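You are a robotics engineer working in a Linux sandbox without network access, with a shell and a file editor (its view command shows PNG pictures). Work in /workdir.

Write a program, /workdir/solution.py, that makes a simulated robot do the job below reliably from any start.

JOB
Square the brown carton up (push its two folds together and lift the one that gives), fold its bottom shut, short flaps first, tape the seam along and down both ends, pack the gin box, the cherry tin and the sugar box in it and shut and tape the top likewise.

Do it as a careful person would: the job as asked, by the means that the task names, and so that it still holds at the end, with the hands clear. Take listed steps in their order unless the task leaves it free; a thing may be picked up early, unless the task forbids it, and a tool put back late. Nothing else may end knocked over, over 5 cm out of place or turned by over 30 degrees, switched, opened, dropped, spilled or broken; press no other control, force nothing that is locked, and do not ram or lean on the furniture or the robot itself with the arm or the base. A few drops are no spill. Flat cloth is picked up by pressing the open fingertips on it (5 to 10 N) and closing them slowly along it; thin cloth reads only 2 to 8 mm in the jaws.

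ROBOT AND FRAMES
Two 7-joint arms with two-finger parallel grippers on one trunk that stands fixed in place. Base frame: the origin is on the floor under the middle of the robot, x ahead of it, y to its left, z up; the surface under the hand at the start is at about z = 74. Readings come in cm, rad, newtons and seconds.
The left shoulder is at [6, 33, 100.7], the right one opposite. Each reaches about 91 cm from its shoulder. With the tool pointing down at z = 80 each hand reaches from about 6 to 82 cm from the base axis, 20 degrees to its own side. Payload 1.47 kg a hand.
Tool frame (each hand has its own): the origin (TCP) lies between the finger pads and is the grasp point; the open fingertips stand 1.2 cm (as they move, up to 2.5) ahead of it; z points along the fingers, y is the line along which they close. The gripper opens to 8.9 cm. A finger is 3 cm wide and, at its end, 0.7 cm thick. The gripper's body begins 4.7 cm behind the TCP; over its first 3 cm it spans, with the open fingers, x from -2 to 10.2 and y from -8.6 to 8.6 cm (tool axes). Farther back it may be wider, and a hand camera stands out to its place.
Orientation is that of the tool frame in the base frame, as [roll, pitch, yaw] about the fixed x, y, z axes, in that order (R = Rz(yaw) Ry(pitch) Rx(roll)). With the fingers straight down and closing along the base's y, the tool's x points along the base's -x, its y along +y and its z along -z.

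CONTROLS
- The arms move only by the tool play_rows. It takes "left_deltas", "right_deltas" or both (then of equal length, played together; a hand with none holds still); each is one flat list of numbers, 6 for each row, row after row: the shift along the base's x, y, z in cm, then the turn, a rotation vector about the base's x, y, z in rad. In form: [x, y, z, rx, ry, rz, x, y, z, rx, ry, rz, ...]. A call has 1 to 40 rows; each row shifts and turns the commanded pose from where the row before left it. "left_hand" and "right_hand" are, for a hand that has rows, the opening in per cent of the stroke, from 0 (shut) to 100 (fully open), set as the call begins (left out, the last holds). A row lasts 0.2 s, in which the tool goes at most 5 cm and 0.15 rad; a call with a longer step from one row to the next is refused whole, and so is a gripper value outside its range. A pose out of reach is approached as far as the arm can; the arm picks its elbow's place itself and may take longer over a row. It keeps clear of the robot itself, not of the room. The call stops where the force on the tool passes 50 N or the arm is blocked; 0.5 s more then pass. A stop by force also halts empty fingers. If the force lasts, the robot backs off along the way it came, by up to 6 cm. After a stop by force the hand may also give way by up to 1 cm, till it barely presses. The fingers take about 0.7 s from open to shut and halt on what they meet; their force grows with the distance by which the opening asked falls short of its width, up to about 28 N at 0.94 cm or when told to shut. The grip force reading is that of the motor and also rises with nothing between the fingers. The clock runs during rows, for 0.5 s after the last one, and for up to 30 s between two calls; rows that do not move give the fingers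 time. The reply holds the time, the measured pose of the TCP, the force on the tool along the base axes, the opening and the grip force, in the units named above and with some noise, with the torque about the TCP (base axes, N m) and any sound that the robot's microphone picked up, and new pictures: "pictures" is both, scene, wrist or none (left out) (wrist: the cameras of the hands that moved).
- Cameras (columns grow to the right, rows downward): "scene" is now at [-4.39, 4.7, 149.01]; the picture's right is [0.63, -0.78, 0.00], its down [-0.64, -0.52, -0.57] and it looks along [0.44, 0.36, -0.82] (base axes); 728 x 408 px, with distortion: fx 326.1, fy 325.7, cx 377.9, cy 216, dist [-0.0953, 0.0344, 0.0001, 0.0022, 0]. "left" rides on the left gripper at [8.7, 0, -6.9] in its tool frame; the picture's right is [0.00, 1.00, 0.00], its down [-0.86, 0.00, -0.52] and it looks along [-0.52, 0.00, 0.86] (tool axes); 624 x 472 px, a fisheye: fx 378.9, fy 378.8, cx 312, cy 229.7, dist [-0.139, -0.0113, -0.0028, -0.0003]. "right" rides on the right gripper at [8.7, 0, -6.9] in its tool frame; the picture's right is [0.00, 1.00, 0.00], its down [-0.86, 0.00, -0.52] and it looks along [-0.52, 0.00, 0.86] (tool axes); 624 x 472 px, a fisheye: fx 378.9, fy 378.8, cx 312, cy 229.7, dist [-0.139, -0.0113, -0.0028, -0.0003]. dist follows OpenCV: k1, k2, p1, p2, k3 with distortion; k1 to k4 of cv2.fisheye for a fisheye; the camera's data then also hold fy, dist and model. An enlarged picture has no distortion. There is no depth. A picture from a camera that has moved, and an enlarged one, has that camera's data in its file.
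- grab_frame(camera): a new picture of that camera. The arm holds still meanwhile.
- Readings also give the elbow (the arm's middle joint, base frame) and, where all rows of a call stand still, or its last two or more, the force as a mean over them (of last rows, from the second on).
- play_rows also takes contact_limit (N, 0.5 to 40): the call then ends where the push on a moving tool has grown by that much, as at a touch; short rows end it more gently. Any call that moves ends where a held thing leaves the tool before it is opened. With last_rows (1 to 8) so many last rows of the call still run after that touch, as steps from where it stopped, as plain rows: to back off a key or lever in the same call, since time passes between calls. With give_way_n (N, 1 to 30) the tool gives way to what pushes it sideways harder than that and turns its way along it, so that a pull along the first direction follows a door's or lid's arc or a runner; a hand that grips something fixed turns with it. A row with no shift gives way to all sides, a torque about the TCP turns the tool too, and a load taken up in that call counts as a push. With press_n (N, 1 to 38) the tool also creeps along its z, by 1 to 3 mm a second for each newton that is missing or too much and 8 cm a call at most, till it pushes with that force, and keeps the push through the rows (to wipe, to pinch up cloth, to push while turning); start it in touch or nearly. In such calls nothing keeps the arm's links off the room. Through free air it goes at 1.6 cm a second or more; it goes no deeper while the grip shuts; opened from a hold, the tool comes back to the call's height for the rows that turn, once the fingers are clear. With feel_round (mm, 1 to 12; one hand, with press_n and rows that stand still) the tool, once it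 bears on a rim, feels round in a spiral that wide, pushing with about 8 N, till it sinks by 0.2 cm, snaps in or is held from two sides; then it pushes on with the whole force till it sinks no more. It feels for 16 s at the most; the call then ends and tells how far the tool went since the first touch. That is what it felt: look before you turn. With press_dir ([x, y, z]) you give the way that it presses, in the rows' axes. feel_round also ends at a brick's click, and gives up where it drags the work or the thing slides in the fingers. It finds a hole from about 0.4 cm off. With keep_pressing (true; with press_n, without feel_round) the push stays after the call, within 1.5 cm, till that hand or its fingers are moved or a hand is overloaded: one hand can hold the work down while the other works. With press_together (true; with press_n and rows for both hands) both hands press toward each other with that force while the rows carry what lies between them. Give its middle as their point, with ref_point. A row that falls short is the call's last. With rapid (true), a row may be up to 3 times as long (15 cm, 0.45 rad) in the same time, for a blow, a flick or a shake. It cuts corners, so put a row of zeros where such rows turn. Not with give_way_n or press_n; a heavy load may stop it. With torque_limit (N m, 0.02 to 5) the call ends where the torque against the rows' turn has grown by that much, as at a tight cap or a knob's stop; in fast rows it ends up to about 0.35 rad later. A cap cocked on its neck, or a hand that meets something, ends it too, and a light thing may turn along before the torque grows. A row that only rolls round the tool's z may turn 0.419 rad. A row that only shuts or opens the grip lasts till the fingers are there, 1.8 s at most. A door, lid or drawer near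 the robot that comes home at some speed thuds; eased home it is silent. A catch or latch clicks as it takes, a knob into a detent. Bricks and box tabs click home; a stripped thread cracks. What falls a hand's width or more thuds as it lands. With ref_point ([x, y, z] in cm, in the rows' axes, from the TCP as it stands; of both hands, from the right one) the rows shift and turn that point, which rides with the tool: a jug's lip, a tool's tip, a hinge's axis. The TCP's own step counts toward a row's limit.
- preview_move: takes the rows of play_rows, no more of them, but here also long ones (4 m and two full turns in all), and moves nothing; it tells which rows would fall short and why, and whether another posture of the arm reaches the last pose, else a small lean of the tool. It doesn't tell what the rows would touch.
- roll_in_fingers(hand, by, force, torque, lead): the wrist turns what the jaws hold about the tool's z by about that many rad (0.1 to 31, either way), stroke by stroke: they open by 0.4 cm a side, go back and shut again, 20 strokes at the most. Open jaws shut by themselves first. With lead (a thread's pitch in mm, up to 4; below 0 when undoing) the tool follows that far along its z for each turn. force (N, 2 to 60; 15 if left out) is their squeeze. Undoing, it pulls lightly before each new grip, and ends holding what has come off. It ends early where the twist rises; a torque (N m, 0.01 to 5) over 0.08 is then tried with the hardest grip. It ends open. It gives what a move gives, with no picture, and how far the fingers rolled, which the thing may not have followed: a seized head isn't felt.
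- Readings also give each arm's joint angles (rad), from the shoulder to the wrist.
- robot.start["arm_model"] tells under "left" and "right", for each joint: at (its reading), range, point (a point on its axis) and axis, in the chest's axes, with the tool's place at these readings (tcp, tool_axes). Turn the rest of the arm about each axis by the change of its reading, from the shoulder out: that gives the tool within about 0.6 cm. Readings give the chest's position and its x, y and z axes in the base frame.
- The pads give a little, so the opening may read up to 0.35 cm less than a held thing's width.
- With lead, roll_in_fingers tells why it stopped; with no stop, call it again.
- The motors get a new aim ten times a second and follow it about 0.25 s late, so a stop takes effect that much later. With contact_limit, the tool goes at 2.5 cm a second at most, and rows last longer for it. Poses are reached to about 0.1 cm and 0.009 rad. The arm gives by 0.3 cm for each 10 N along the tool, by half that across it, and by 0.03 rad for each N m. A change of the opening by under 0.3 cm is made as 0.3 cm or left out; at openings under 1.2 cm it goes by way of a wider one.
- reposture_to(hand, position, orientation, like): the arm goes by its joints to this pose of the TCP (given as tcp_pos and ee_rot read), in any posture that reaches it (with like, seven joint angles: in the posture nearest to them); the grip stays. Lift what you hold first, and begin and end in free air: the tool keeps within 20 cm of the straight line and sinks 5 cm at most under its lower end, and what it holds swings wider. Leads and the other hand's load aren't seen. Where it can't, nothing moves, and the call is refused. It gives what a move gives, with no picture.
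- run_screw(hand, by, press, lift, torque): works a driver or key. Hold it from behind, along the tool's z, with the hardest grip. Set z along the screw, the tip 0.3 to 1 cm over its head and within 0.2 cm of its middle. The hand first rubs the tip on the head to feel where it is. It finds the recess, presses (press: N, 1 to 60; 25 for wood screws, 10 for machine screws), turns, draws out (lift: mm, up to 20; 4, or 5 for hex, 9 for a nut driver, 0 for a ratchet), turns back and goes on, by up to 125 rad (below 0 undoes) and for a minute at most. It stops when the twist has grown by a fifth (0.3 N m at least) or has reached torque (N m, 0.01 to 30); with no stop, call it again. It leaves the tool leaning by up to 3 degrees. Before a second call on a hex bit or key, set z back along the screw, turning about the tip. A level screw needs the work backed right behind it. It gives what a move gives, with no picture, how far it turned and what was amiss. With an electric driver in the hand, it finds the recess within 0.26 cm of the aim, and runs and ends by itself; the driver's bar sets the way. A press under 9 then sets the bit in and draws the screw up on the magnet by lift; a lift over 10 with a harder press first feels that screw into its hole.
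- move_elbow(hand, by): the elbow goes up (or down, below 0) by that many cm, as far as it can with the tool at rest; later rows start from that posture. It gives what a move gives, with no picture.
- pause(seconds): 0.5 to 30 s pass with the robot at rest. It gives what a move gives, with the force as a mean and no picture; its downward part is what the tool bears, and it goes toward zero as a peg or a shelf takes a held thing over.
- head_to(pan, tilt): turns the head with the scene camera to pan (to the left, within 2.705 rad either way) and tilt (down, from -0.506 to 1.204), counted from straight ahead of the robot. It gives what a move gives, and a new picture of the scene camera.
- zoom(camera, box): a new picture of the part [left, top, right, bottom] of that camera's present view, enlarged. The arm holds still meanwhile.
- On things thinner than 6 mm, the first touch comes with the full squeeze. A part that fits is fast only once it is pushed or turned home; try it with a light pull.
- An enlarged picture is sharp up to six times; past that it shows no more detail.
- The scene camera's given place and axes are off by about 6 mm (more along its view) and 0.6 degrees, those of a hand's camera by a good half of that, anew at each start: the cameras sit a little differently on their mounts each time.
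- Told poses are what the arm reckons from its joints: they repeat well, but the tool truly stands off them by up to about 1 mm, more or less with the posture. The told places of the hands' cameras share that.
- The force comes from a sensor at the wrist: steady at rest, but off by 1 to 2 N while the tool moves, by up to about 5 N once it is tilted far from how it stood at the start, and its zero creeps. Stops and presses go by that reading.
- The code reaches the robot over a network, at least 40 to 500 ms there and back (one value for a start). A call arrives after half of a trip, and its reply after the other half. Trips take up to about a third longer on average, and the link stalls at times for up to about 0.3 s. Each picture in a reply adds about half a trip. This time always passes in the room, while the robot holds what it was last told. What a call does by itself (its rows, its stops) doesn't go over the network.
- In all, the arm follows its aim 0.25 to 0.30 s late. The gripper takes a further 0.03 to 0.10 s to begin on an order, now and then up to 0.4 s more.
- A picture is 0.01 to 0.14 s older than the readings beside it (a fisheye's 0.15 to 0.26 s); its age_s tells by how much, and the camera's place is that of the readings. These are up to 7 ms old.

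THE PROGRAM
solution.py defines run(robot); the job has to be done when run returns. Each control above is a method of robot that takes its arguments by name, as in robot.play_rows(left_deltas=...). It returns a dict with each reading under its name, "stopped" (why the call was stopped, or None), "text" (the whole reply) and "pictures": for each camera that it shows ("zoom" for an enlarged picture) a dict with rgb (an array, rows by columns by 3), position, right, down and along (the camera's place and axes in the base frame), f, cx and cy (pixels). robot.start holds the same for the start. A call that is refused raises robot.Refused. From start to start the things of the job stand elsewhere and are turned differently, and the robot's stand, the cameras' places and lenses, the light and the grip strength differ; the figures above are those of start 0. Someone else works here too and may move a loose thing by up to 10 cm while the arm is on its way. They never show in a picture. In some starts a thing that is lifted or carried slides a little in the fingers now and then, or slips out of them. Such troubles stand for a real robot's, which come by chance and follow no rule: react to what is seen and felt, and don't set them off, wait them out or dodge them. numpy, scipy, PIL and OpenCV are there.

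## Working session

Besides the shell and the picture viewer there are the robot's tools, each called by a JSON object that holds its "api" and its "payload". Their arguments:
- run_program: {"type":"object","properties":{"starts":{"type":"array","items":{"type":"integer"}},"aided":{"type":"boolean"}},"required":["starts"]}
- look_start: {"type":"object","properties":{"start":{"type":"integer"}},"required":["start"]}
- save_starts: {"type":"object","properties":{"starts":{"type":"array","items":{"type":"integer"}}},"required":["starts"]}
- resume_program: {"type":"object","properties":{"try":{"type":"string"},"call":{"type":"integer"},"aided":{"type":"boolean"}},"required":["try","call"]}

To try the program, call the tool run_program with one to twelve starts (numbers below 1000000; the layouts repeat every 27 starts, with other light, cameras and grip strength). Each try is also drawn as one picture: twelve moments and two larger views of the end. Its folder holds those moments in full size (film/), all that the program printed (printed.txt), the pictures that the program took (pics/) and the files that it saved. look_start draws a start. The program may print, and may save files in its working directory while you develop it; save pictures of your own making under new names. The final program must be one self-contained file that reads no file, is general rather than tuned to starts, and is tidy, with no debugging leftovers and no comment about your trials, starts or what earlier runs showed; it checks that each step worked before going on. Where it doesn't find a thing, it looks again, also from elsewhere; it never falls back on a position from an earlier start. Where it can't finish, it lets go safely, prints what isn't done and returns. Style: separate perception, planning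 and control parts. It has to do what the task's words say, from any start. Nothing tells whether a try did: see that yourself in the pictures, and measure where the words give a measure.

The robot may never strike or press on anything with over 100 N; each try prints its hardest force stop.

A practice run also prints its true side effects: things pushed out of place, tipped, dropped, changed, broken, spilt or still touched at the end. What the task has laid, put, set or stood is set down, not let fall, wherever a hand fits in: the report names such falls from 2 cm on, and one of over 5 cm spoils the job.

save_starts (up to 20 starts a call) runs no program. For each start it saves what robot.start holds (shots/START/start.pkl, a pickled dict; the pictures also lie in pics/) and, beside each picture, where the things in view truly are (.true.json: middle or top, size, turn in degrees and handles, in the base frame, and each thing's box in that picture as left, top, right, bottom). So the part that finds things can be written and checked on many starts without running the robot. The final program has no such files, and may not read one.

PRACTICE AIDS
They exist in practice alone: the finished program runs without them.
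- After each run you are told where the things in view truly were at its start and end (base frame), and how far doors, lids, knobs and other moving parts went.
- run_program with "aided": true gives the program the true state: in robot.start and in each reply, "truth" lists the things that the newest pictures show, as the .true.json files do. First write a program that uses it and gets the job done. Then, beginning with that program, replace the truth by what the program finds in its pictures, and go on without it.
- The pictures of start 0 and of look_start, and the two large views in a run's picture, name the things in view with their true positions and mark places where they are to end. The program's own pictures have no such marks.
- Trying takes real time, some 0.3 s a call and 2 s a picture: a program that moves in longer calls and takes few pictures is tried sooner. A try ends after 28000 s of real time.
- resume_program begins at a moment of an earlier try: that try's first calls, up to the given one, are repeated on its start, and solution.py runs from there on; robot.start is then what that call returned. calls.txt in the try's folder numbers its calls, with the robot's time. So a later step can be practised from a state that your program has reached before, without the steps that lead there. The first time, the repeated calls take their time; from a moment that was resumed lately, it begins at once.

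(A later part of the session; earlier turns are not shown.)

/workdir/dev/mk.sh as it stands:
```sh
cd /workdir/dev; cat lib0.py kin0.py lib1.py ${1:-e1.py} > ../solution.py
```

```bash
cd /workdir; sed -n '/^== 2/,$p' runs/049_start22/log.txt | grep -v -E "^    [~^]|Traceback|^$" | cut -c1-150| sed -E 's/ w0.0//g' | head -42; tail -75 runs/049_start22/calls.txt | head -32 | awk '{printf "%s %s %s; ",$1,$2,$4}'
```

```text
== 2 stand_up call 56 t 99.5
choose [  1.44 -20.69   2.31 -20.84   3.44]
carton (50.0 -1.0 -6.6) -> (50.0 -1.0 -6.5) 0.95 err -0.13 -0.16 z82.4 yaw 0.1 bW=89 lW=91 rW=91 
clamp t 117.8 | l [50.7, 13.71, 83.5] F[1.6, 8.4, 0.9] w5.0 | r [47.36, -15.39, 83.34] F[-1.2, -11.2, 1.4] w5.04
lower t 123.6 | l [52.69, 15.4, 88.17] F[-1.3, 11.3, 3.2] w5.04 | r [52.69, -13.86, 88.25] F[0.4, -9.6, 4.6] w5.04
confirm (52.0 0.7 -0.1) 0.91 0.74 0.91
== 3 fold_short_flaps call 72 t 126.4
choose [5.28]
carton (52.0 0.7 -0.1) -> (52.0 0.6 -0.2) 0.91 err 0.35 -0.15 z87.1 yaw -0.7 bW=91 lW=89 rW=89 
bent t 145.0 | l [52.07, 9.29, 90.6] F[0.3, -2.3, 3.7] | r [51.93, -8.04, 90.57] F[0.7, 2.0, 3.2]
  #  bW=92 lB=149 lW=88 rB=152 rW=88 | ([43.5, 1.0, 87.1], -90.0, 90)
== 4 turn_for_taping call 83 t 153.1
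choose [5.44]
choose [7.37]
carton (52.0 0.6 -90.2) -> (52.0 0.6 -91.7) 0.94 err 0.48 -0.12 z87.1 yaw -2.0 bW=92 lB=88 lW=88 rB=90 rW=88 
turned t 175.0 | l [23.01, 32.01, 115.98] F[-0.3, -0.1, -0.2] | r [53.52, -4.14, 100.2] F[0.3, -0.5, -0.5] w0.36
carton (54.0 4.0 -3.6) -> (54.5 3.8 -3.5) 0.84 err 0.26 -0.21 z87.1 yaw 0.0 bW=92 lB=88 lW=88 rB=90 rW=88 
== 5 fold_long_flaps call 95 t 178.2
choose [6.09]
carton (54.5 3.8 -3.5) -> (54.5 3.8 -3.8) 0.84 err 0.25 -0.24 z87.1 yaw -0.3 bW=92 lB=88 lW=88 rB=90 rW=88 
bent t 193.2 | l [54.84, 7.82, 95.17] F[-0.1, 2.6, 7.5] | r [54.43, -0.23, 95.18] F[-0.8, -3.6, 7.6]
  #  bB=90 bW=92 fB=90 lB=90 lW=88 rB=90 rW=88 | ([53.5, -4.3, 87.1], -4.0, 90)
== 6 tape call 104 t 197.6
sight tape gun (64.3 -29.7 15.1) (63.9 -29.9 14.8) 0.94
Beginning a step anew: a move was refused: it found no way there; nothing moved.
           ~~~~~~~~~~~~^^
Refused: it found no way there; nothing moved
During handling of the above exception, another exception occurred:
  File "solution.py", line 1211, in swing
    self.call('reposture_to', hand=hand, position=swing.end[0].tolist(), like=swing.posture.tolist(),
              orientation=Rotation.from_matrix(swing.end[1]).as_euler('xyz').tolist())
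              ^^^^^^^^^^^^^^^^^^^^^^^^^^^^^^^^^^^^^^^^^^^^^^^^^^^^^^^^^^^^^^^^^^^^^^^^
  File "solution.py", line 1127, in call
    raise Trouble(f'a move was refused: {refusal}')
<run_path>.Trouble: a move was refused: it found no way there; nothing moved
TROUBLE t 223.4 | l [54.91, 11.04, 105.8] F[-0.5, 0.0, 0.1] | r [58.3, -28.74, 98.66] F[0.1, -1.9, -5.4] w2.2
  # TROUBLE bB=48 bW=92 fB=48 lB=89 lW=88 rB=90 rW=88 | ([53.4, -4.3, 87.1], -4.0, 90)
  slip h [-0.05  0.09 -0.09] about v -0.9 about w 0.3
135 256.7 play_rows; 136 258.2 play_rows; 137 259.2 reposture_to; 138 260.9 play_rows; 139 261.1 grab_frame; 140 262.3 play_rows; 141 265.1 play_rows; 142 266.1 play_rows; 143 267.0 play_rows; 144 267.9 play_rows; 145 268.8 play_rows; 146 269.7 play_rows; 147 270.6 play_rows; 148 272.7 play_rows; 149 276.6 play_rows; 150 277.0 grab_frame; 151 278.0 play_rows; 152 287.4 play_rows; 153 289.3 reposture_to; 154 292.8 play_rows; 155 293.0 grab_frame; 156 295.9 play_rows; 157 296.8 play_rows; 158 297.7 play_rows; 159 298.6 play_rows; 160 299.5 play_rows; 161 300.4 play_rows; 162 301.3 play_rows; 163 302.2 play_rows; 164 304.9 play_rows; 165 307.2 play_rows; 166 309.0 reposture_to; 
```

```bash
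cd /workdir; ls; wc -l src/*; cat src/mk.sh; cat src/p0_base.py
```

```text
__pycache__
dev
pics
runs
shots
solution.py
src
start0
  102 src/dbg.py
    8 src/e.py
    1 src/ex.sh
   10 src/mk.sh
   83 src/p0_base.py
  378 src/p1_see.py
  167 src/p2_arm.py
  446 src/p3_plan.py
  172 src/p4_control.py
  596 src/p5_job.py
 1963 total
# usage: mk.sh [LAST [RUNDIR CK]]
cd /workdir/src; cat p0_base.py p1*.py p2*.py p3*.py p4*.py p5*.py dbg.py > ../solution.py
python3 - "$@" >> ../solution.py <<'PY'
import sys,base64,pickle
a=sys.argv[1:]; print('LAST =',a[0] if a else 99)
if len(a)>1:
    b=open(f'/workdir/runs/{a[1]}/ck{a[2]}.pkl','rb').read(); print('CK =',repr(base64.b64encode(b).decode())); print('resume at call',pickle.loads(b)['n'],file=sys.stderr)
else: print('CK = None')
PY
python3 -m py_compile ../solution.py
"""Make up a flat carton, tape its bottom, pack three goods in it, and tape its top.

Parts: geometry, perception (pictures to poses), planning (poses and arm postures),
control (moves and touches) and the job's steps. Lengths in cm, forces in N, base frame.
"""
from dataclasses import dataclass
from functools import partial
from itertools import cycle

import cv2
import numpy as np
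from scipy import ndimage, optimize
from scipy.spatial.transform import Rotation

# ================================================================ geometry

X, Y, Z = np.eye(3)
HANDS = ('left', 'right')
TABLE = 74.0


class Trouble(Exception):
    """A step cannot be carried out, or did not work."""


def unit(v):
    v = np.asarray(v, float)
    return v / np.linalg.norm(v)


def cos(degrees):
    return np.cos(np.radians(degrees))


def sin(degrees):
    return np.sin(np.radians(degrees))


def turn(axis, degrees):
    return Rotation.from_rotvec(unit(axis) * np.radians(degrees)).as_matrix()


def rotvec(matrix):
    return Rotation.from_matrix(matrix).as_rotvec()


def heading(degrees):
    return np.array([cos(degrees), sin(degrees), 0.0])


def bearing(v):
    return float(np.degrees(np.arctan2(v[1], v[0])))


def wrap(degrees, period=360.0):
    return (degrees + period / 2) % period - period / 2


def at_height(p, z):
    return np.array([p[0], p[1], z])


def frame(z, x):
    """Tool axes with the fingers along z and the camera's side toward x."""
    z = unit(z)
    x = unit(np.asarray(x, float) - z * np.dot(x, z))
    return np.column_stack([x, np.cross(z, x), z])


def shifted(pose, by):
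    return pose[0] + by, pose[1]


def between(a, b, share):
    spin = Rotation.from_rotvec(rotvec(b[1] @ a[1].T) * share).as_matrix()
    return a[0] + (b[0] - a[0]) * share, spin @ a[1]


def gap(a, b):
    """Distance (cm) and angle (rad) between two poses."""
    return np.linalg.norm(b[0] - a[0]), np.linalg.norm(rotvec(b[1] @ a[1].T))
```

```bash
cd /workdir; cat src/p1_see.py
```

```text
# ================================================================ perception

class View:
    """A picture with its camera. fix (shift, turn; in the mount's axes) corrects the camera's told place."""

    def __init__(self, picture, fix=np.zeros(6), mount=None):
        self.rgb = cv2.GaussianBlur(picture['rgb'].astype(np.float32), (0, 0), 0.7)
        axes = np.array([picture[k] for k in ('right', 'down', 'along')], float).T
        self.mount = axes if mount is None else mount
        self.place = np.array(picture['position'], float) + self.mount @ fix[:3]
        self.axes = Rotation.from_rotvec(self.mount @ fix[3:]).as_matrix() @ axes
        self.focal = np.array([picture['f'], picture.get('fy', picture['f'])])
        self.middle = np.array([picture['cx'], picture['cy']]) - 0.5
        self.dist, self.fisheye = picture.get('dist'), picture.get('model') == 'fisheye'
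        self.grey = table_grey(self.colours(plane(np.arange(40, 85, 0.5), np.arange(-35, 44, 0.5), TABLE)))

    def project(self, points):
        x, y, z = np.moveaxis((np.asarray(points, float) - self.place) @ self.axes, -1, 0)
        k = self.dist
        if self.fisheye:
            r = np.hypot(x, y) + 1e-9
            t = np.arctan2(r, z)
            scale = np.where(t < 1.0, t * np.polyval([k[3], k[2], k[1], k[0], 1], t * t), 9) / r
            u, v = x * scale, y * scale
        else:
            u, v = x / np.maximum(z, 1e-3), y / np.maximum(z, 1e-3)
            if k is not None:
                r2 = u * u + v * v
                g = np.polyval([k[4], k[1], k[0], 1], r2)
                u, v = (u * g + 2 * k[2] * u * v + k[3] * (r2 + 2 * u * u),
                        v * g + k[2] * (r2 + 2 * v * v) + 2 * k[3] * u * v)
        return np.stack([u, v], -1) * self.focal + self.middle

    def colours(self, points):
        """The colours at a grid of points; NaN outside the picture."""
        pixels = np.clip(self.project(points), -9, 9999).astype(np.float32)
        return cv2.remap(self.rgb, pixels[..., 0], pixels[..., 1], cv2.INTER_LINEAR, borderValue=(np.nan,) * 3)


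def plane(xs, ys, z):
    return np.stack([*np.meshgrid(xs, ys, indexing='ij'), np.full((len(xs), len(ys)), z)], -1)


def table_grey(colours):
    """The table's colour: the commonest of the nearly colourless ones."""
    c = colours.reshape(-1, 3)
    c = c[np.isfinite(c[:, 0])]
    c = c[(c.min(1) > 0.72 * c.max(1)) & (c.max(1) > 40) & (c.max(1) < 215)]
    if len(c) < 50:
        return np.full(3, 110.0)
    return np.median(c, 0)


def shades(colours, grey):
    """Hue (degrees), saturation and brightness, all against the table's grey."""
    return np.moveaxis(cv2.cvtColor(np.nan_to_num(colours / grey).astype(np.float32), cv2.COLOR_RGB2HSV), -1, 0)


def block(size, centre):
    signs = np.array([[i, j, k] for i in (-1, 1) for j in (-1, 1) for k in (-1, 1)])
    return np.asarray(centre, float) + signs * np.asarray(size) / 2


def drum(radius, height, centre):
    return np.array([centre + heading(a) * radius + Z * s * height / 2 for a in range(0, 360, 18) for s in (-1, 1)])


@dataclass
class Spot:
    """Where a thing stands on the table; its own x axis points along yaw (degrees)."""
    x: float
    y: float
    yaw: float

    @property
    def foot(self):
        return np.array([self.x, self.y, TABLE])

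    @property
    def along(self):
        return heading(self.yaw)

    @property
    def across(self):
        return heading(self.yaw + 90)

    def world(self, points):
        return self.foot + np.asarray(points, float) @ np.array([self.along, self.across, Z])

    def local(self, points):
        return (points - self.foot) @ np.array([self.along, self.across, Z]).T

    def toward(self, other, share):
        return Spot(self.x + (other.x - self.x) * share, self.y + (other.y - self.y) * share,
                    self.yaw + (other.yaw - self.yaw) * share)

    def distance(self, other):
        return float(np.hypot(self.x - other.x, self.y - other.y))


@dataclass
class Shape:
    """A thing's convex parts in its own frame, and its colours: (hue from, hue to, saturation from, to)."""
    parts: list
    colours: list
    period: float = 180.0

    @property
    def points(self):
        return np.vstack(self.parts)

    def likeness(self, colours, grey):
        """From 1 where a pixel has the thing's colour to -1 where it has not; 0 where it is too dark to tell."""
        hue, saturation, value = shades(colours, grey)
        like = np.full(hue.shape, -1.0, np.float32)
        for low, high, pale, deep in self.colours:
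            inside = ((high - low) / 2 - np.abs(wrap(hue - (low + high) / 2))) / 4
            like = np.maximum(like, np.minimum.reduce([inside, (saturation / pale - 1) * 2, (deep - saturation) * 20]))
        return np.minimum(like, 1) * np.clip((value - 0.22) / 0.15, 0, 1)


CARD, TAPE, RED = (18, 48, 0.24, 0.85), (20, 45, 0.56, 2), (-20, 14, 0.4, 2)
GOODS = {'gin box': (12.5, 5.5, 3.4), 'sugar box': (8.5, 5.0, 3.5), 'cherry tin': (5.6, 5.6, 4.0)}
GUN, ROLL = 'tape gun', np.array([12.95, 2.57, 3.25])
SHAPES = {
    'gin box': Shape([block(GOODS['gin box'], Z * 1.7)], [(80, 190, 0.09, 2), (42, 84, 0.2, 2)]),
    'sugar box': Shape([block(GOODS['sugar box'], Z * 1.75)], [(205, 250, 0.2, 2)]),
    'cherry tin': Shape([drum(2.8, 4.0, Z * 2)], [(-35, 20, 0.18, 2), (14, 45, 0.3, 2)], 1),
    GUN: Shape([drum(5.3, 4.8, ROLL), block((13, 2.0, 3.0), (0.3, 0, 2.9))], [TAPE, RED], 360),
}
FLAT = Shape([block((26.1, 39.9, 0.9), Z * 0.55)], [CARD])

LONG, SHORT, FLAP, SKIN = 12.2, 8.2, 8.0, 0.18    # middle to the end and side walls, a flap, half the card
SHORT_HINGE, LONG_HINGE = 4.7, 5.1                # from the carton's middle toward an open end
# Where the carton's long axis, short axis and the end being worked on point, as seen from its spot.
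LYING, CROSSWISE = np.array([Y, -Z, -X]).T, np.array([Y, -X, Z]).T
LENGTHWISE, ON_END = np.eye(3), np.array([Z, Y, -X]).T
# How far an end's flaps are bent inward: the left and the right short one, the left and the right long one.
OPEN, SHORTS_FOLDED, ONE_LONG_FOLDED = (0, 0, 0, 0), (90, 90, 0, 0), (90, 90, 0, 49)
FOLDED, SHUT = (90, 90, 49, 49), (90, 90, 90, 90)


class Carton(Shape):
    """The squared carton in a stance, with the flaps of the end being worked on and those of its other end."""

    def __init__(self, stance, flaps, other_flaps):
        parts = [block((2 * (LONG + SKIN), 2 * (SHORT + SKIN), 2 * LONG_HINGE), np.zeros(3))]
        walls = [(X * side * LONG, Y * SHORT, SHORT_HINGE) for side in (1, -1)]
        walls += [(Y * side * SHORT, X * LONG, LONG_HINGE) for side in (1, -1)]
        for end, angles in ((Z, flaps), (-Z, other_flaps)):
            for (wall, edge, hinge), angle in zip(walls, angles):
                out = unit(wall)
                reach, face = end * cos(angle) - out * sin(angle), end * sin(angle) + out * cos(angle)
                parts.append(wall + end * hinge + reach * FLAP / 2
                             + block((2, FLAP, 2 * SKIN), np.zeros(3)) @ np.array([edge, reach, face]))
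        parts = [part @ stance.T for part in parts]
        self.height = -min(part[:, 2].min() for part in parts)
        super().__init__([part + Z * self.height for part in parts], [CARD])
        self.stance, self.flaps, self.other_flaps = stance, flaps, other_flaps
        self.half = np.abs(stance) @ (LONG, SHORT, LONG_HINGE)
        self.top = self.height + LONG_HINGE + SKIN    # of the shut flaps

    def middle(self, spot):
        return spot.foot + Z * self.height

    def with_flaps(self, flaps):
        return Carton(self.stance, flaps, self.other_flaps)


class Outline:
    """Compares a shape's outline with what one picture shows round a spot."""

    def __init__(self, view, shape, near, reach, hidden):
        points = shape.points
        self.shape, self.eye = shape, view.place
        self.middle = near.world((points.min(0) + points.max(0)) / 2)
        self.axes = frame(self.middle - self.eye, Y if abs(unit(self.middle - self.eye)[1]) < 0.8 else X)
        self.depth = np.linalg.norm(self.middle - self.eye)
        half = 0.62 * np.linalg.norm(np.ptp(points, axis=0)) + reach
        self.size = 280
        self.scale = self.size / 2 / half
        steps = (np.arange(self.size) - self.size / 2) / self.scale
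        self.grid = self.middle + steps[None, :, None] * self.axes[:, 0] + steps[:, None, None] * self.axes[:, 1]
        colours = view.colours(self.grid)
        self.like = shape.likeness(colours, view.grey)
        for centre, radius in zip(hidden.centres, hidden.radii) if hidden else ():
            depth = (centre - self.eye) @ self.axes[:, 2]
            if radius < depth < self.depth:
                disc = np.zeros(self.like.shape, np.uint8)
                cv2.circle(disc, tuple(self.pixels(centre).astype(int).tolist()),
                           int(radius * self.scale * self.depth / depth), 1, -1)
                self.like[(disc > 0) & (self.like < 0)] = 0

    def pixels(self, points):
        p = (points - self.eye) @ self.axes
        return p[..., :2] / np.maximum(p[..., 2:], 1.0) * self.depth * self.scale + self.size / 2

    def mask(self, spot):
        mask = np.zeros(self.like.shape, np.uint8)
        for part in self.shape.parts:
            hull = cv2.convexHull((self.pixels(spot.world(part)) * 16).round().astype(np.int32))
            cv2.fillConvexPoly(mask, hull, 255, cv2.LINE_AA, 4)
        return mask

    def score(self, spot):
        return float(self.mask(spot).ravel() @ self.like.ravel()) / 255 / self.scale ** 2

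    def quality(self, spot):
        """The share of the outline's inside that has the thing's colour, less that of a rim round it."""
        mask = self.mask(spot) > 127
        rim = ndimage.binary_dilation(mask, iterations=max(2, int(self.scale))) & ~ndimage.binary_dilation(mask)
        seen = np.abs(self.like) > 0.3
        if (mask & seen).sum() < 0.3 * mask.sum() or not (rim & seen).any():
            return 0.0
        return float((self.like[mask & seen] > 0).mean() - 0.5 * (self.like[rim & seen] > 0).mean())

    def best_shift(self, spot, reach):
        """The spot moved, by up to reach, to where its outline holds most of the thing's colour."""
        mask = (self.mask(spot) / 255).astype(np.float32)
        sums = cv2.filter2D(self.like, -1, mask, anchor=(self.size // 2,) * 2, borderType=cv2.BORDER_CONSTANT)
        sight = self.grid - self.eye
        moves = (self.eye + sight * ((self.middle[2] - self.eye[2]) / sight[..., 2:]) - self.middle)[..., :2]
        sums[np.linalg.norm(moves, axis=-1) > reach] = -np.inf
        dx, dy = moves[np.unravel_index(np.argmax(sums), sums.shape)]
        return Spot(spot.x + dx, spot.y + dy, spot.yaw)


@dataclass
class Match:
    spot: Spot
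    quality: float    # 1 where the outline fits perfectly
    cover: float      # how much of the picture it explains


def fit(view, shape, near, reach, swing, hidden=None):
    """The spot within reach (cm) and swing (degrees) of near at which the shape explains the view best."""
    outline, swing = Outline(view, shape, near, reach, hidden), min(swing, shape.period / 2)
    spot = max((outline.best_shift(Spot(near.x, near.y, near.yaw + a), reach)
                for a in np.linspace(-swing, swing, 2 * int(swing / 9) + 1)), key=outline.score)
    for scale in (1.0, 0.3):
        outline, start = Outline(view, shape, spot, 2.0, hidden), np.array([spot.x, spot.y, spot.yaw])
        simplex = start + np.vstack([np.zeros(3), np.diag([1, 1, 5])]) * scale
        spot = Spot(*optimize.minimize(lambda v: -outline.score(Spot(*v)), start, method='Nelder-Mead',
                                       options=dict(initial_simplex=simplex, xatol=0.02, fatol=0.01)).x)
    return Match(spot, outline.quality(spot), outline.score(spot) / outline.depth ** 2)


def share_seen(view, name, spot, height):
    """The share of a good's top that shows its colours, if it stands at the spot, that high over the table."""
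    length, width, tall = GOODS[name]
    top = plane(np.linspace(-0.35, 0.35, 12) * length, np.linspace(-0.35, 0.35, 12) * width, height + tall)
    colours = Shape([], SHAPES[name].colours[:1])
    return float((colours.likeness(view.colours(spot.world(top)), view.grey) > 0).mean())


def taped_share(view, shape, spot):
    """The shares of the seam, and of the near wall just under it, that are deeper in colour than the card beside."""
    def share(track):
        points = spot.world([[(along, across, z) for across in (-6, -5, 5, 6, -1, 0, 1)] for along, z in track])
        saturation = shades(view.colours(points), view.grey)[1]
        log('tape contrast', np.median(saturation[:, 4:], 1) - np.median(saturation[:, :4], 1))
        return float((np.median(saturation[:, 4:], 1) - np.median(saturation[:, :4], 1) > 0.08).mean())
    return (share([(along, shape.top) for along in range(-11, 12, 2)]),
            share([(-LONG - SKIN, shape.top - depth) for depth in (1.5, 2.2, 2.9, 3.6)]))


@dataclass
class Room:
    front: float     # x of the table's front edge
    left: float      # y of the table's left edge; the window stands just beyond it
    leaflet: Spot    # the middle of the foot of the leaflet, which stands at the back

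    @property
    def back(self):
        return self.leaflet.x - LEAFLET * abs(sin(self.leaflet.yaw))


LEAFLET = 22.0    # half its width


def largest(mask):
    labels = ndimage.label(mask)[0]
    return labels == 1 + np.argmax(np.bincount(labels.ravel(), minlength=2)[1:])


def find_room(view):
    """The table's front and left edges and the foot of the leaflet, from the head camera."""
    xs, ys = np.arange(12, 112, 0.25), np.arange(-40, 75, 0.25)
    _, saturation, value = shades(view.colours(plane(xs, ys, TABLE)), view.grey)
    table = largest(ndimage.binary_opening((saturation < 0.14) & (value > 0.72) & (value < 1.45), iterations=2))
    if table.sum() < 15000:
        raise Trouble('the table is not to be seen')
    front = float(np.percentile(xs[table.argmax(0)][table.any(0)], 25))
    rows = table[(xs > front + 2) & (xs < front + 45)]
    left = float(np.percentile(ys[::-1][rows[:, ::-1].argmax(1)][rows.any(1)], 75))
    paper = (saturation < 0.25) & (value > 1.4) & (xs[:, None] > front + 25) & (ys < left - 6) & (ys > left - 80)
    paper = largest(ndimage.binary_opening(paper))
    if paper.sum() < 600:
        raise Trouble('the back of the table is not to be seen')
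    edge = np.column_stack([xs[paper.argmax(0)], ys])[paper.any(0)]

    def foot(yaw):
        depth = edge @ heading(yaw)[:2]
        return edge[depth < np.percentile(depth, 5) + 0.6]
    yaw = max(range(-30, 31), key=lambda yaw: len(foot(yaw)))
    return Room(front, left, Spot(*(foot(yaw).min(0) + foot(yaw).max(0)) / 2, yaw))


def search(view, shape, xs, ys):
    """Where, within the given stretch of the table, the shape's main part shows best by its main colour."""
    part = shape.parts[0]
    size, middle = np.ptp(part, axis=0), part.mean(0)
    xs, ys = np.arange(*xs, 0.4), np.arange(*ys, 0.4)
    like = Shape([part], shape.colours[:1]).likeness(view.colours(plane(xs, ys, TABLE + middle[2])), view.grey)
    like = ndimage.gaussian_filter(like, size[:2].min() / 0.4 / 3, mode='constant', cval=-1)
    i, j = np.unravel_index(np.argmax(like), like.shape)
    return Spot(xs[i] - middle[0], ys[j] - middle[1], 0.0)


def middle_of(name, spot):
    return spot.world(SHAPES[name].points.mean(0))


def find_thing(view, name, room, further=0):
    """Searches for a good on the left of the table, or for the tape gun on the right; or so much further in."""
    ys = (room.left - 92, room.left - 50 + further) if name == GUN else (room.left - 42 - further, room.left)
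    near = search(view, SHAPES[name], (room.front, room.front + 50), ys)
    return fit(view, SHAPES[name], near, 6, 70 if name == GUN else 90)


def calibrate(sightings):
    """The cameras' mount errors, from (camera, view, thing, point) sightings of the same things."""
    cameras, things = ('scene',) + HANDS, sorted({s[2] for s in sightings})
    spread = np.array([[0.6] * 3 + [0.011] * 3] + [[0.3] * 3 + [0.006] * 3] * 2)

    def misses(v):
        fixes, places = v[:18].reshape(3, 6) * spread, v[18:].reshape(-1, 2)
        out = []
        for camera, view, thing, point in sightings:
            fix = fixes[cameras.index(camera)]
            eye = view.place + view.mount @ fix[:3]
            ray = Rotation.from_rotvec(view.mount @ fix[3:]).apply(point - view.place)
            miss = ((eye + ray * (point[2] - eye[2]) / ray[2])[:2] - places[things.index(thing)]) / 0.15
            out.append(miss / (1 + miss @ miss / 4) ** 0.25)
        return np.concatenate(out + [v[:18]])

    first = {thing: point[:2] for _, _, thing, point in sightings}
    found = optimize.least_squares(misses, np.concatenate([np.zeros(18)] + [first[thing] for thing in things]))
    return dict(zip(cameras, found.x[:18].reshape(3, 6) * spread))


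class Eyes:
    """Takes pictures, with the cameras' mount errors taken out."""

    def __init__(self, robot):
        self.robot = robot
        self.fix = {camera: np.zeros(6) for camera in ('scene',) + HANDS}
        self.wide = None
        self.head_poses = cycle([(0.2, 0.9), (0.4, 0.8), (0.0, 1.0)])

    def turn_head(self):
        """Points the head at the table, each time a little differently."""
        pan, tilt = next(self.head_poses)
        self.wide = self.robot.head_to(pan=pan, tilt=tilt)['pictures']['scene']

    def head(self, points=None):
        """What the head camera sees now; enlarged round the points, if any are given."""
        if points is None:
            self.wide = self.robot.grab_frame(camera='scene')['pictures']['scene']
        wide = View(self.wide, self.fix['scene'])
        if points is None:
            return wide
        pixels = np.clip(wide.project(points), 0, wide.rgb.shape[1::-1])
        box = [int(v) for v in (*pixels.min(0), *pixels.max(0))]
        return View(self.robot.zoom(camera='scene', box=box)['pictures']['zoom'], self.fix['scene'], wide.mount)

    def wrist(self, hand):
        return View(self.robot.grab_frame(camera=hand)['pictures'][hand], self.fix[hand])
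```

```bash
cd /workdir; cat src/p2_arm.py src/p4_control.py
```

```text
# ================================================================ planning: free room and arm postures

@dataclass
class Bulk:
    """A box with rounded corners that stands on the table; it may lean toward its x by so many degrees."""
    spot: Spot
    half: tuple
    top: float
    rounding: float = 0.0
    lean: float = 0.0

    def distance(self, points):
        p = self.spot.local(points)
        out = np.abs(p @ turn(Y, self.lean)[:, :2]) - self.half
        aside = np.linalg.norm(np.maximum(out, 0), axis=-1) + np.minimum(out.max(-1), 0) - self.rounding
        return np.maximum(aside, p[..., 2] - self.top)


@dataclass
class Balls:
    centres: np.ndarray
    radii: np.ndarray
    top = 0.0    # there is no use in going over them

    def distance(self, points):
        return (np.linalg.norm(points[..., None, :] - self.centres, axis=-1) - self.radii).min(-1)


def bulks(things):
    """What the goods and the tape gun take up where they lie."""
    out = []
    for name, spot in things.items():
        if name == GUN:
            roll, nose = (Spot(*spot.world(p)[:2], spot.yaw) for p in (ROLL, (16, -2.5, 0)))
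            out += [Bulk(spot, (6.8, 1), 4.4), Bulk(roll, (0, 0), 5.7, 5.3), Bulk(nose, (9.5, 2.5), 5.9)]
        else:
            length, width, height = GOODS[name]
            rounding = width / 2 if length == width else 0
            out.append(Bulk(spot, (length / 2 - rounding, width / 2 - rounding), height, rounding))
    return out


def fixtures(room):
    """The leaflet and the window."""
    return [Bulk(Spot(*room.leaflet.world((6, 0, 0))[:2], room.leaflet.yaw), (6, LEAFLET + 1), 27, lean=25),
            Bulk(Spot(50, room.left + 50.5, 0), (150, 50), 200)]


def clearance(points, obstacles):
    return min((bulk.distance(points).min() for bulk in obstacles), default=np.inf)


@dataclass
class Load:
    """What a hand holds, in its tool frame: balls round it (place, radius), and the side that may not point down."""
    balls: list
    top: np.ndarray


LIGHT_LOAD = Load([], -Z)


class Arm:
    """Kinematics of one arm, on many postures at once."""

    def __init__(self, start, hand):
        model = start['arm_model'][hand]
        chest, origin = np.array(start['chest axes']).T, np.array(start['chest position'])
        self.rest = np.array(model['at'])
        self.low, self.high = np.array(model['range']).T
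        self.points = np.array(model['point']) @ chest.T + origin
        self.axes = np.array([unit(a) for a in model['axis']]) @ chest.T
        self.tcp = chest @ model['tcp'] + origin
        tool = chest @ np.array(model['tool_axes']).T
        self.tool = frame(tool[:, 2], tool[:, 0])
        self.skew = [np.cross(np.eye(3), a) for a in self.axes]
        self.load = LIGHT_LOAD

    def forward(self, q):
        spin, shift = np.tile(np.eye(3), (len(q), 1, 1)), np.zeros((len(q), 3))
        points, axes = np.empty((2, len(q), 7, 3))
        for i, (point, skew) in enumerate(zip(self.points, self.skew)):
            points[:, i], axes[:, i] = spin @ point + shift, spin @ self.axes[i]
            d = (q[:, i] - self.rest[i])[:, None, None]
            spin = spin @ (np.eye(3) + np.sin(d) * skew + (1 - np.cos(d)) * (skew @ skew))
            shift = points[:, i] - spin @ point
        return spin @ self.tcp + shift, spin @ self.tool, points, axes

    def solve(self, pose, q, rounds):
        """Least joint motion to the pose; gives the postures and how far each falls short."""
        for _ in range(rounds):
            p, tool, points, axes = self.forward(q)
            miss = np.hstack([(pose[0] - p) / 30, rotvec(pose[1] @ tool.transpose(0, 2, 1))])
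            jt = np.concatenate([np.cross(axes, p[:, None] - points) / 30, axes], axis=2)
            step = (jt @ np.linalg.solve(jt.transpose(0, 2, 1) @ jt + 1e-4 * np.eye(6), miss[..., None]))[..., 0]
            step *= 0.3 / np.maximum(np.abs(step).max(1, keepdims=True), 0.3)
            q = np.clip(q + step, self.low, self.high)
        return q, 30 * np.abs(miss).max(1)

    def balls(self, q):
        """Centres and radii of balls that hold the links, and of those that hold the hand."""
        p, tool, points, axes = self.forward(q)
        shoulder, upper, elbow, wrist = (points[:, i] for i in (1, 2, 3, 4))
        fore = wrist + axes[:, 4] * np.sum(axes[:, 4] * (elbow - wrist), 1, keepdims=True)
        links = [(elbow + axes[:, 3] * s, 7) for s in (-4, 4)] + [(upper, 7), ((shoulder + upper) / 2, 8)]
        links += [(wrist + axes[:, 5] * s, 5.5) for s in (-3.5, 3.5)]
        links += [(fore + (wrist - fore) * s, 6.5) for s in (0, 0.25, 0.5, 0.75)]
        links += [(p - tool[:, :, 2] * s, 5) for s in (22, 27)]
        parts = [((0, 3, 0), 2.5), ((0, -3, 0), 2.5), ((0, 5.5, -6), 3.2), ((0, -5.5, -6), 3.2),
                 ((8.5, 0, -7.5), 3.2), ((-3, 0, -16), 5), ((0, 0, -12), 5)]
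        hand = [(p + tool @ np.array(place, float), r) for place, r in parts + self.load.balls]
        return [(np.stack([c for c, _ in group], 1), np.array([r for _, r in group])) for group in (links, hand)]

    def clearance(self, q, obstacles):
        """Free room (cm) between each posture and the obstacles."""
        return np.min([(bulk.distance(centres) - radii).min(1) for centres, radii in self.balls(q) for bulk in obstacles], 0)

    def margin(self, q, room):
        """Free room (cm) round each posture, joint limits counted in."""
        (links, radii), (hand, hand_radii) = self.balls(q)
        every, all_radii = np.concatenate([links, hand], 1), np.r_[radii, hand_radii]
        leaflet, window = (bulk.distance(every) - all_radii + 0.5 for bulk in fixtures(room))
        mast = np.hypot(every[..., 0] + 8, every[..., 1]) - all_radii - 6
        table = links[..., 2] - radii - TABLE - 6
        limits = 25 * np.minimum(q - self.low, self.high - q)
        stretch = 25 * (q[:, 3:4] - 0.35)
        upset = 25 * (self.forward(q)[1][:, 2:] @ self.load.top + 0.25)
        return np.concatenate([window, leaflet, mast, table, limits, stretch, upset], 1).min(1)

    def follow(self, q, way, room):
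        """The least margin while each posture follows the way in straight lines, and where it ends."""
        worst = self.margin(q, room)
        for a, b in zip(way, way[1:]):
            distance, angle = gap(a, b)
            count = int(max(distance / 3, angle / 0.12)) + 1
            for k in range(1, count + 1):
                before, (q, short) = q, self.solve(between(a, b, k / count), q, 3)
                calm = 15 * (0.6 - np.abs(q - before).max(1))
                worst = np.minimum.reduce([worst, calm, np.where(short > 0.3, -20 - short, self.margin(q, room))])
        return worst, q

    def postures(self, pose):
        """Postures that reach the pose, with the elbow in many places."""
        toward = np.radians(bearing(pose[0] - pose[1][:, 2] * 25 - self.points[0]))
        seeds = [[toward + swing, pitch, -swing, 1.8, 0, 1.2, roll] for swing in np.linspace(-1.2, 1.2, 7)
                 for pitch in (-0.4, 0.5) for roll in (-2, 0, 2)]
        q, short = self.solve(pose, np.array(seeds), 40)
        return q[short < 0.05]

    def best_posture(self, way, room, now=None, obstacles=()):
        """The posture at the way's first pose that leaves most room: on the way, and on the swing to it from now."""
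        q = self.postures(way[0])
        if not len(q):
            return -99.0, -99.0, None
        on_way = self.follow(q, way, room)[0]
        on_swing, cost = np.full(len(q), np.inf), np.abs(q[:, [2, 4]]) @ (1.0, 0.4)
        if now is not None:
            allowed = max(0.0, 3 - self.margin(now[None], room)[0])
            for share in np.linspace(0.06, 0.94, 15):
                passing = now + (q - now) * share
                on_swing = np.minimum.reduce([on_swing, self.margin(passing, room) + allowed,
                                              self.clearance(passing, obstacles)])
            cost += 0.1 * np.abs(q - now).sum(1)
        best = np.argmax(np.minimum(np.minimum(on_way, on_swing), 6) - cost)
        return on_way[best], on_swing[best], q[best]


# ================================================================ control

class Hands:
    """Moves the two hands and keeps track of the poses that they are told to hold."""

    def __init__(self, robot):
        self.robot, self.reply = robot, robot.start
        self.arms = {hand: Arm(robot.start, hand) for hand in HANDS}
        self.aim = {hand: self.pose(hand) for hand in HANDS}
        self.room = Room(front=20.0, left=max(45.0, self.pose('left')[0][1] + 8), leaflet=Spot(62, 15, 0))
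        self.held, self.sounds = dict.fromkeys(HANDS), ''

    def pose(self, hand):
        return (np.array(self.reply[hand + '_tcp_pos'], float),
                Rotation.from_euler('xyz', self.reply[hand + '_ee_rot']).as_matrix())

    def force(self, hand):
        return np.array(self.reply[hand + '_wrist_force'], float)

    def forces(self):
        return {hand: self.force(hand) for hand in HANDS}

    def width(self, hand):
        return self.reply[hand + '_gripper_width']

    def joints(self, hand):
        return np.array(self.reply[hand + '_joint angles'], float)

    def balls(self, hands=HANDS, wider=1.0):
        """Balls that hold the arms as they stand."""
        groups = [group for hand in hands for group in self.arms[hand].balls(self.joints(hand)[None])]
        return Balls(np.vstack([centres[0] for centres, _ in groups]), np.hstack([radii for _, radii in groups]) + wider)

    def note(self, hand, name):
        """Notes what the hand holds from now on."""
        self.held[hand], self.arms[hand].load = name, GUN_LOAD if name == GUN else LIGHT_LOAD

    def holds(self, hand):
        """The name of what the hand holds, unless that has slipped out."""
        if self.held[hand] and abs(self.width(hand) - GRIPS[self.held[hand]]) > 0.7:
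            self.note(hand, None)
        return self.held[hand]

    def heard(self, sound):
        """Whether the sound came since this was last asked."""
        sounds, self.sounds = self.sounds, ''
        return sound in sounds

    def call(self, control, **arguments):
        try:
            self.reply = getattr(self.robot, control)(**arguments)
        except self.robot.Refused as refusal:
            raise Trouble(f'a move was refused: {refusal}')
        self.sounds += ' '.join(line for line in self.reply['text'].split('\n') if 'heard' in line)

    def wait(self, seconds):
        self.call('pause', seconds=seconds)

    def rows(self, ways, step, turn_step):
        """Cuts the ways into rows, as many for one hand as for the other."""
        now, rows = dict(self.aim), {hand: [] for hand in ways}
        for poses in zip(*ways.values()):
            deltas = {hand: np.r_[pose[0] - now[hand][0], rotvec(pose[1] @ now[hand][1].T)]
                      for hand, pose in zip(ways, poses)}
            count = max(max(np.linalg.norm(d[:3]) / step, np.linalg.norm(d[3:]) / turn_step) for d in deltas.values())
            count = max(1, int(np.ceil(count - 1e-6)))
            for hand, pose in zip(ways, poses):
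                rows[hand] += [deltas[hand] / count] * count
                now[hand] = pose
        return rows

    def move(self, ways, step=3.0, turn_step=0.14, rest=0, grip=None, **options):
        """The hands go through their lists of poses in step. False if a touch ended the move."""
        rows = {hand: np.array(r + [np.zeros(6)] * rest) for hand, r in self.rows(ways, step, turn_step).items()}
        for hand, width in (grip or {}).items():
            options[hand + '_hand'] = float(np.clip(width / STROKE * 100, 0, 100))
        for first in range(0, len(next(iter(rows.values()))), 40):
            part = {hand + '_deltas': r[first:first + 40].ravel().round(5).tolist() for hand, r in rows.items()}
            self.call('play_rows', **part, **options)
            stopped = self.reply['stopped'] or ('out of reach' if 'commanded pose' in self.reply['text'] else None)
            if stopped:
                self.aim = {hand: self.pose(hand) for hand in HANDS}
                log('STOP', self.reply['stopped'] or self.reply['text'][-400:]); show(self, 'at')
                if 'as much as was asked' in stopped:
                    return False
                raise Trouble(f'a move did not get to its end: {stopped}')
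        self.aim.update({hand: way[-1] for hand, way in ways.items()})
        return True

    def ease(self, ways, limit=8, slack=0.5, **options):
        """Goes slowly, and no further than to something that is in the way; that may lie slack from the end."""
        if not self.move(ways, contact_limit=limit, **options):
            if max(gap(self.aim[hand], way[-1])[0] for hand, way in ways.items()) > slack:
                raise Trouble('something is in the way of a hand')

    def grip(self, hand, width):
        """Opens or shuts the fingers where they are; gives the opening that they reach."""
        self.move({hand: [self.aim[hand]]}, grip={hand: width}, rest=4)
        return self.width(hand)

    def press(self, hands, way, force, reach, zero=None):
        """Steps along the way till each hand pushes with the force; gives how far each went."""
        zero, gone = zero or self.forces(), dict.fromkeys(hands, 0.0)
        while True:
            missing = {hand: force + (self.force(hand) - zero[hand]) @ way for hand in hands}
            steps = {hand: min(lack / 28, 0.3) if lack > 1.5 else 0.0 for hand, lack in missing.items()}
            if not any(steps.values()):
                return gone
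            gone = {hand: gone[hand] + steps[hand] for hand in hands}
            if max(gone.values()) > reach:
                raise Trouble('there was nothing to press on')
            self.move({hand: [shifted(self.aim[hand], way * steps[hand])] for hand in hands})

    def drag(self, ways, force):
        """Presses down with the force and goes along the level ways."""
        zero = self.forces()
        for poses in zip(*ways.values()):
            self.press(ways, -Z, force, 2.0, zero)
            self.move({hand: [(at_height(place, self.aim[hand][0][2]), tool)]
                       for hand, (place, tool) in zip(ways, poses)}, step=1.2)
            show(self, 'drag')

    def margin(self, ways):
        """The least free room (cm) that the arms have on the ways, each in its best posture."""
        return min(self.arms[hand].best_posture(way, self.room)[0] for hand, way in ways.items())

    def swing(self, hand, way, obstacles):
        """Goes by the joints to the way's first pose, in a posture from which the whole way can be followed."""
        other = self.balls([h for h in HANDS if h != hand], -2)
        route = plan_route(self.arms[hand], self.aim[hand], self.joints(hand), way, self.room, obstacles + [other], PARK[hand])
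        for swing in route:
            swung(hand, swing.margin, swing.posture, len(route))
            if swing.margin < -3:
                raise Trouble(f'the {hand} arm has no posture for its next move')
            if gap(swing.start, self.aim[hand])[0] > 0.3:
                self.move({hand: [swing.start]}, step=4)
            self.call('reposture_to', hand=hand, position=swing.end[0].tolist(), like=swing.posture.tolist(),
                      orientation=Rotation.from_matrix(swing.end[1]).as_euler('xyz').tolist())
            self.aim[hand] = self.pose(hand)
            if self.reply['stopped']:
                raise Trouble(f'a move did not get to its end: {self.reply["stopped"]}')
        if gap(self.aim[hand], way[0])[0] > 0.3:
            self.move({hand: way[:1]}, step=4)


class Roller:
    """Rolls the tape gun along marks with their forces, and learns from these how far off the roller is."""

    def __init__(self, hands, weights):
        self.hands, self.error = hands, np.zeros(3)
        self.weights = weights    # (the gun's axes, the force read in free air) for two leans

    def force(self, axes):
        (first, first_force), (last, last_force) = self.weights
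        share = (axes[2, 1] - first[2, 1]) / (last[2, 1] - first[2, 1])
        return self.hands.force('right') - first_force - (last_force - first_force) * share

    def run(self, marks):
        self.hands.move(dict(right=[mark.pressing(self.error) for mark in marks]), step=0.8, turn_step=0.06)
        rolled(self, marks[-1])

    def feel(self, marks):
        """Stops at each mark till the roller presses as it should. False if it never did at one of them."""
        return all([any(self.adjust(mark) for _ in range(8)) for mark in marks])

    def adjust(self, mark):
        self.run([mark])
        lack = mark.force - self.force(mark.axes) @ mark.normal
        self.error = self.error - mark.normal * 0.7 * lack * (mark.normal @ gun_give(mark.axes) @ mark.normal)
        return -0.4 * mark.force < lack < mark.force - 3.6
```

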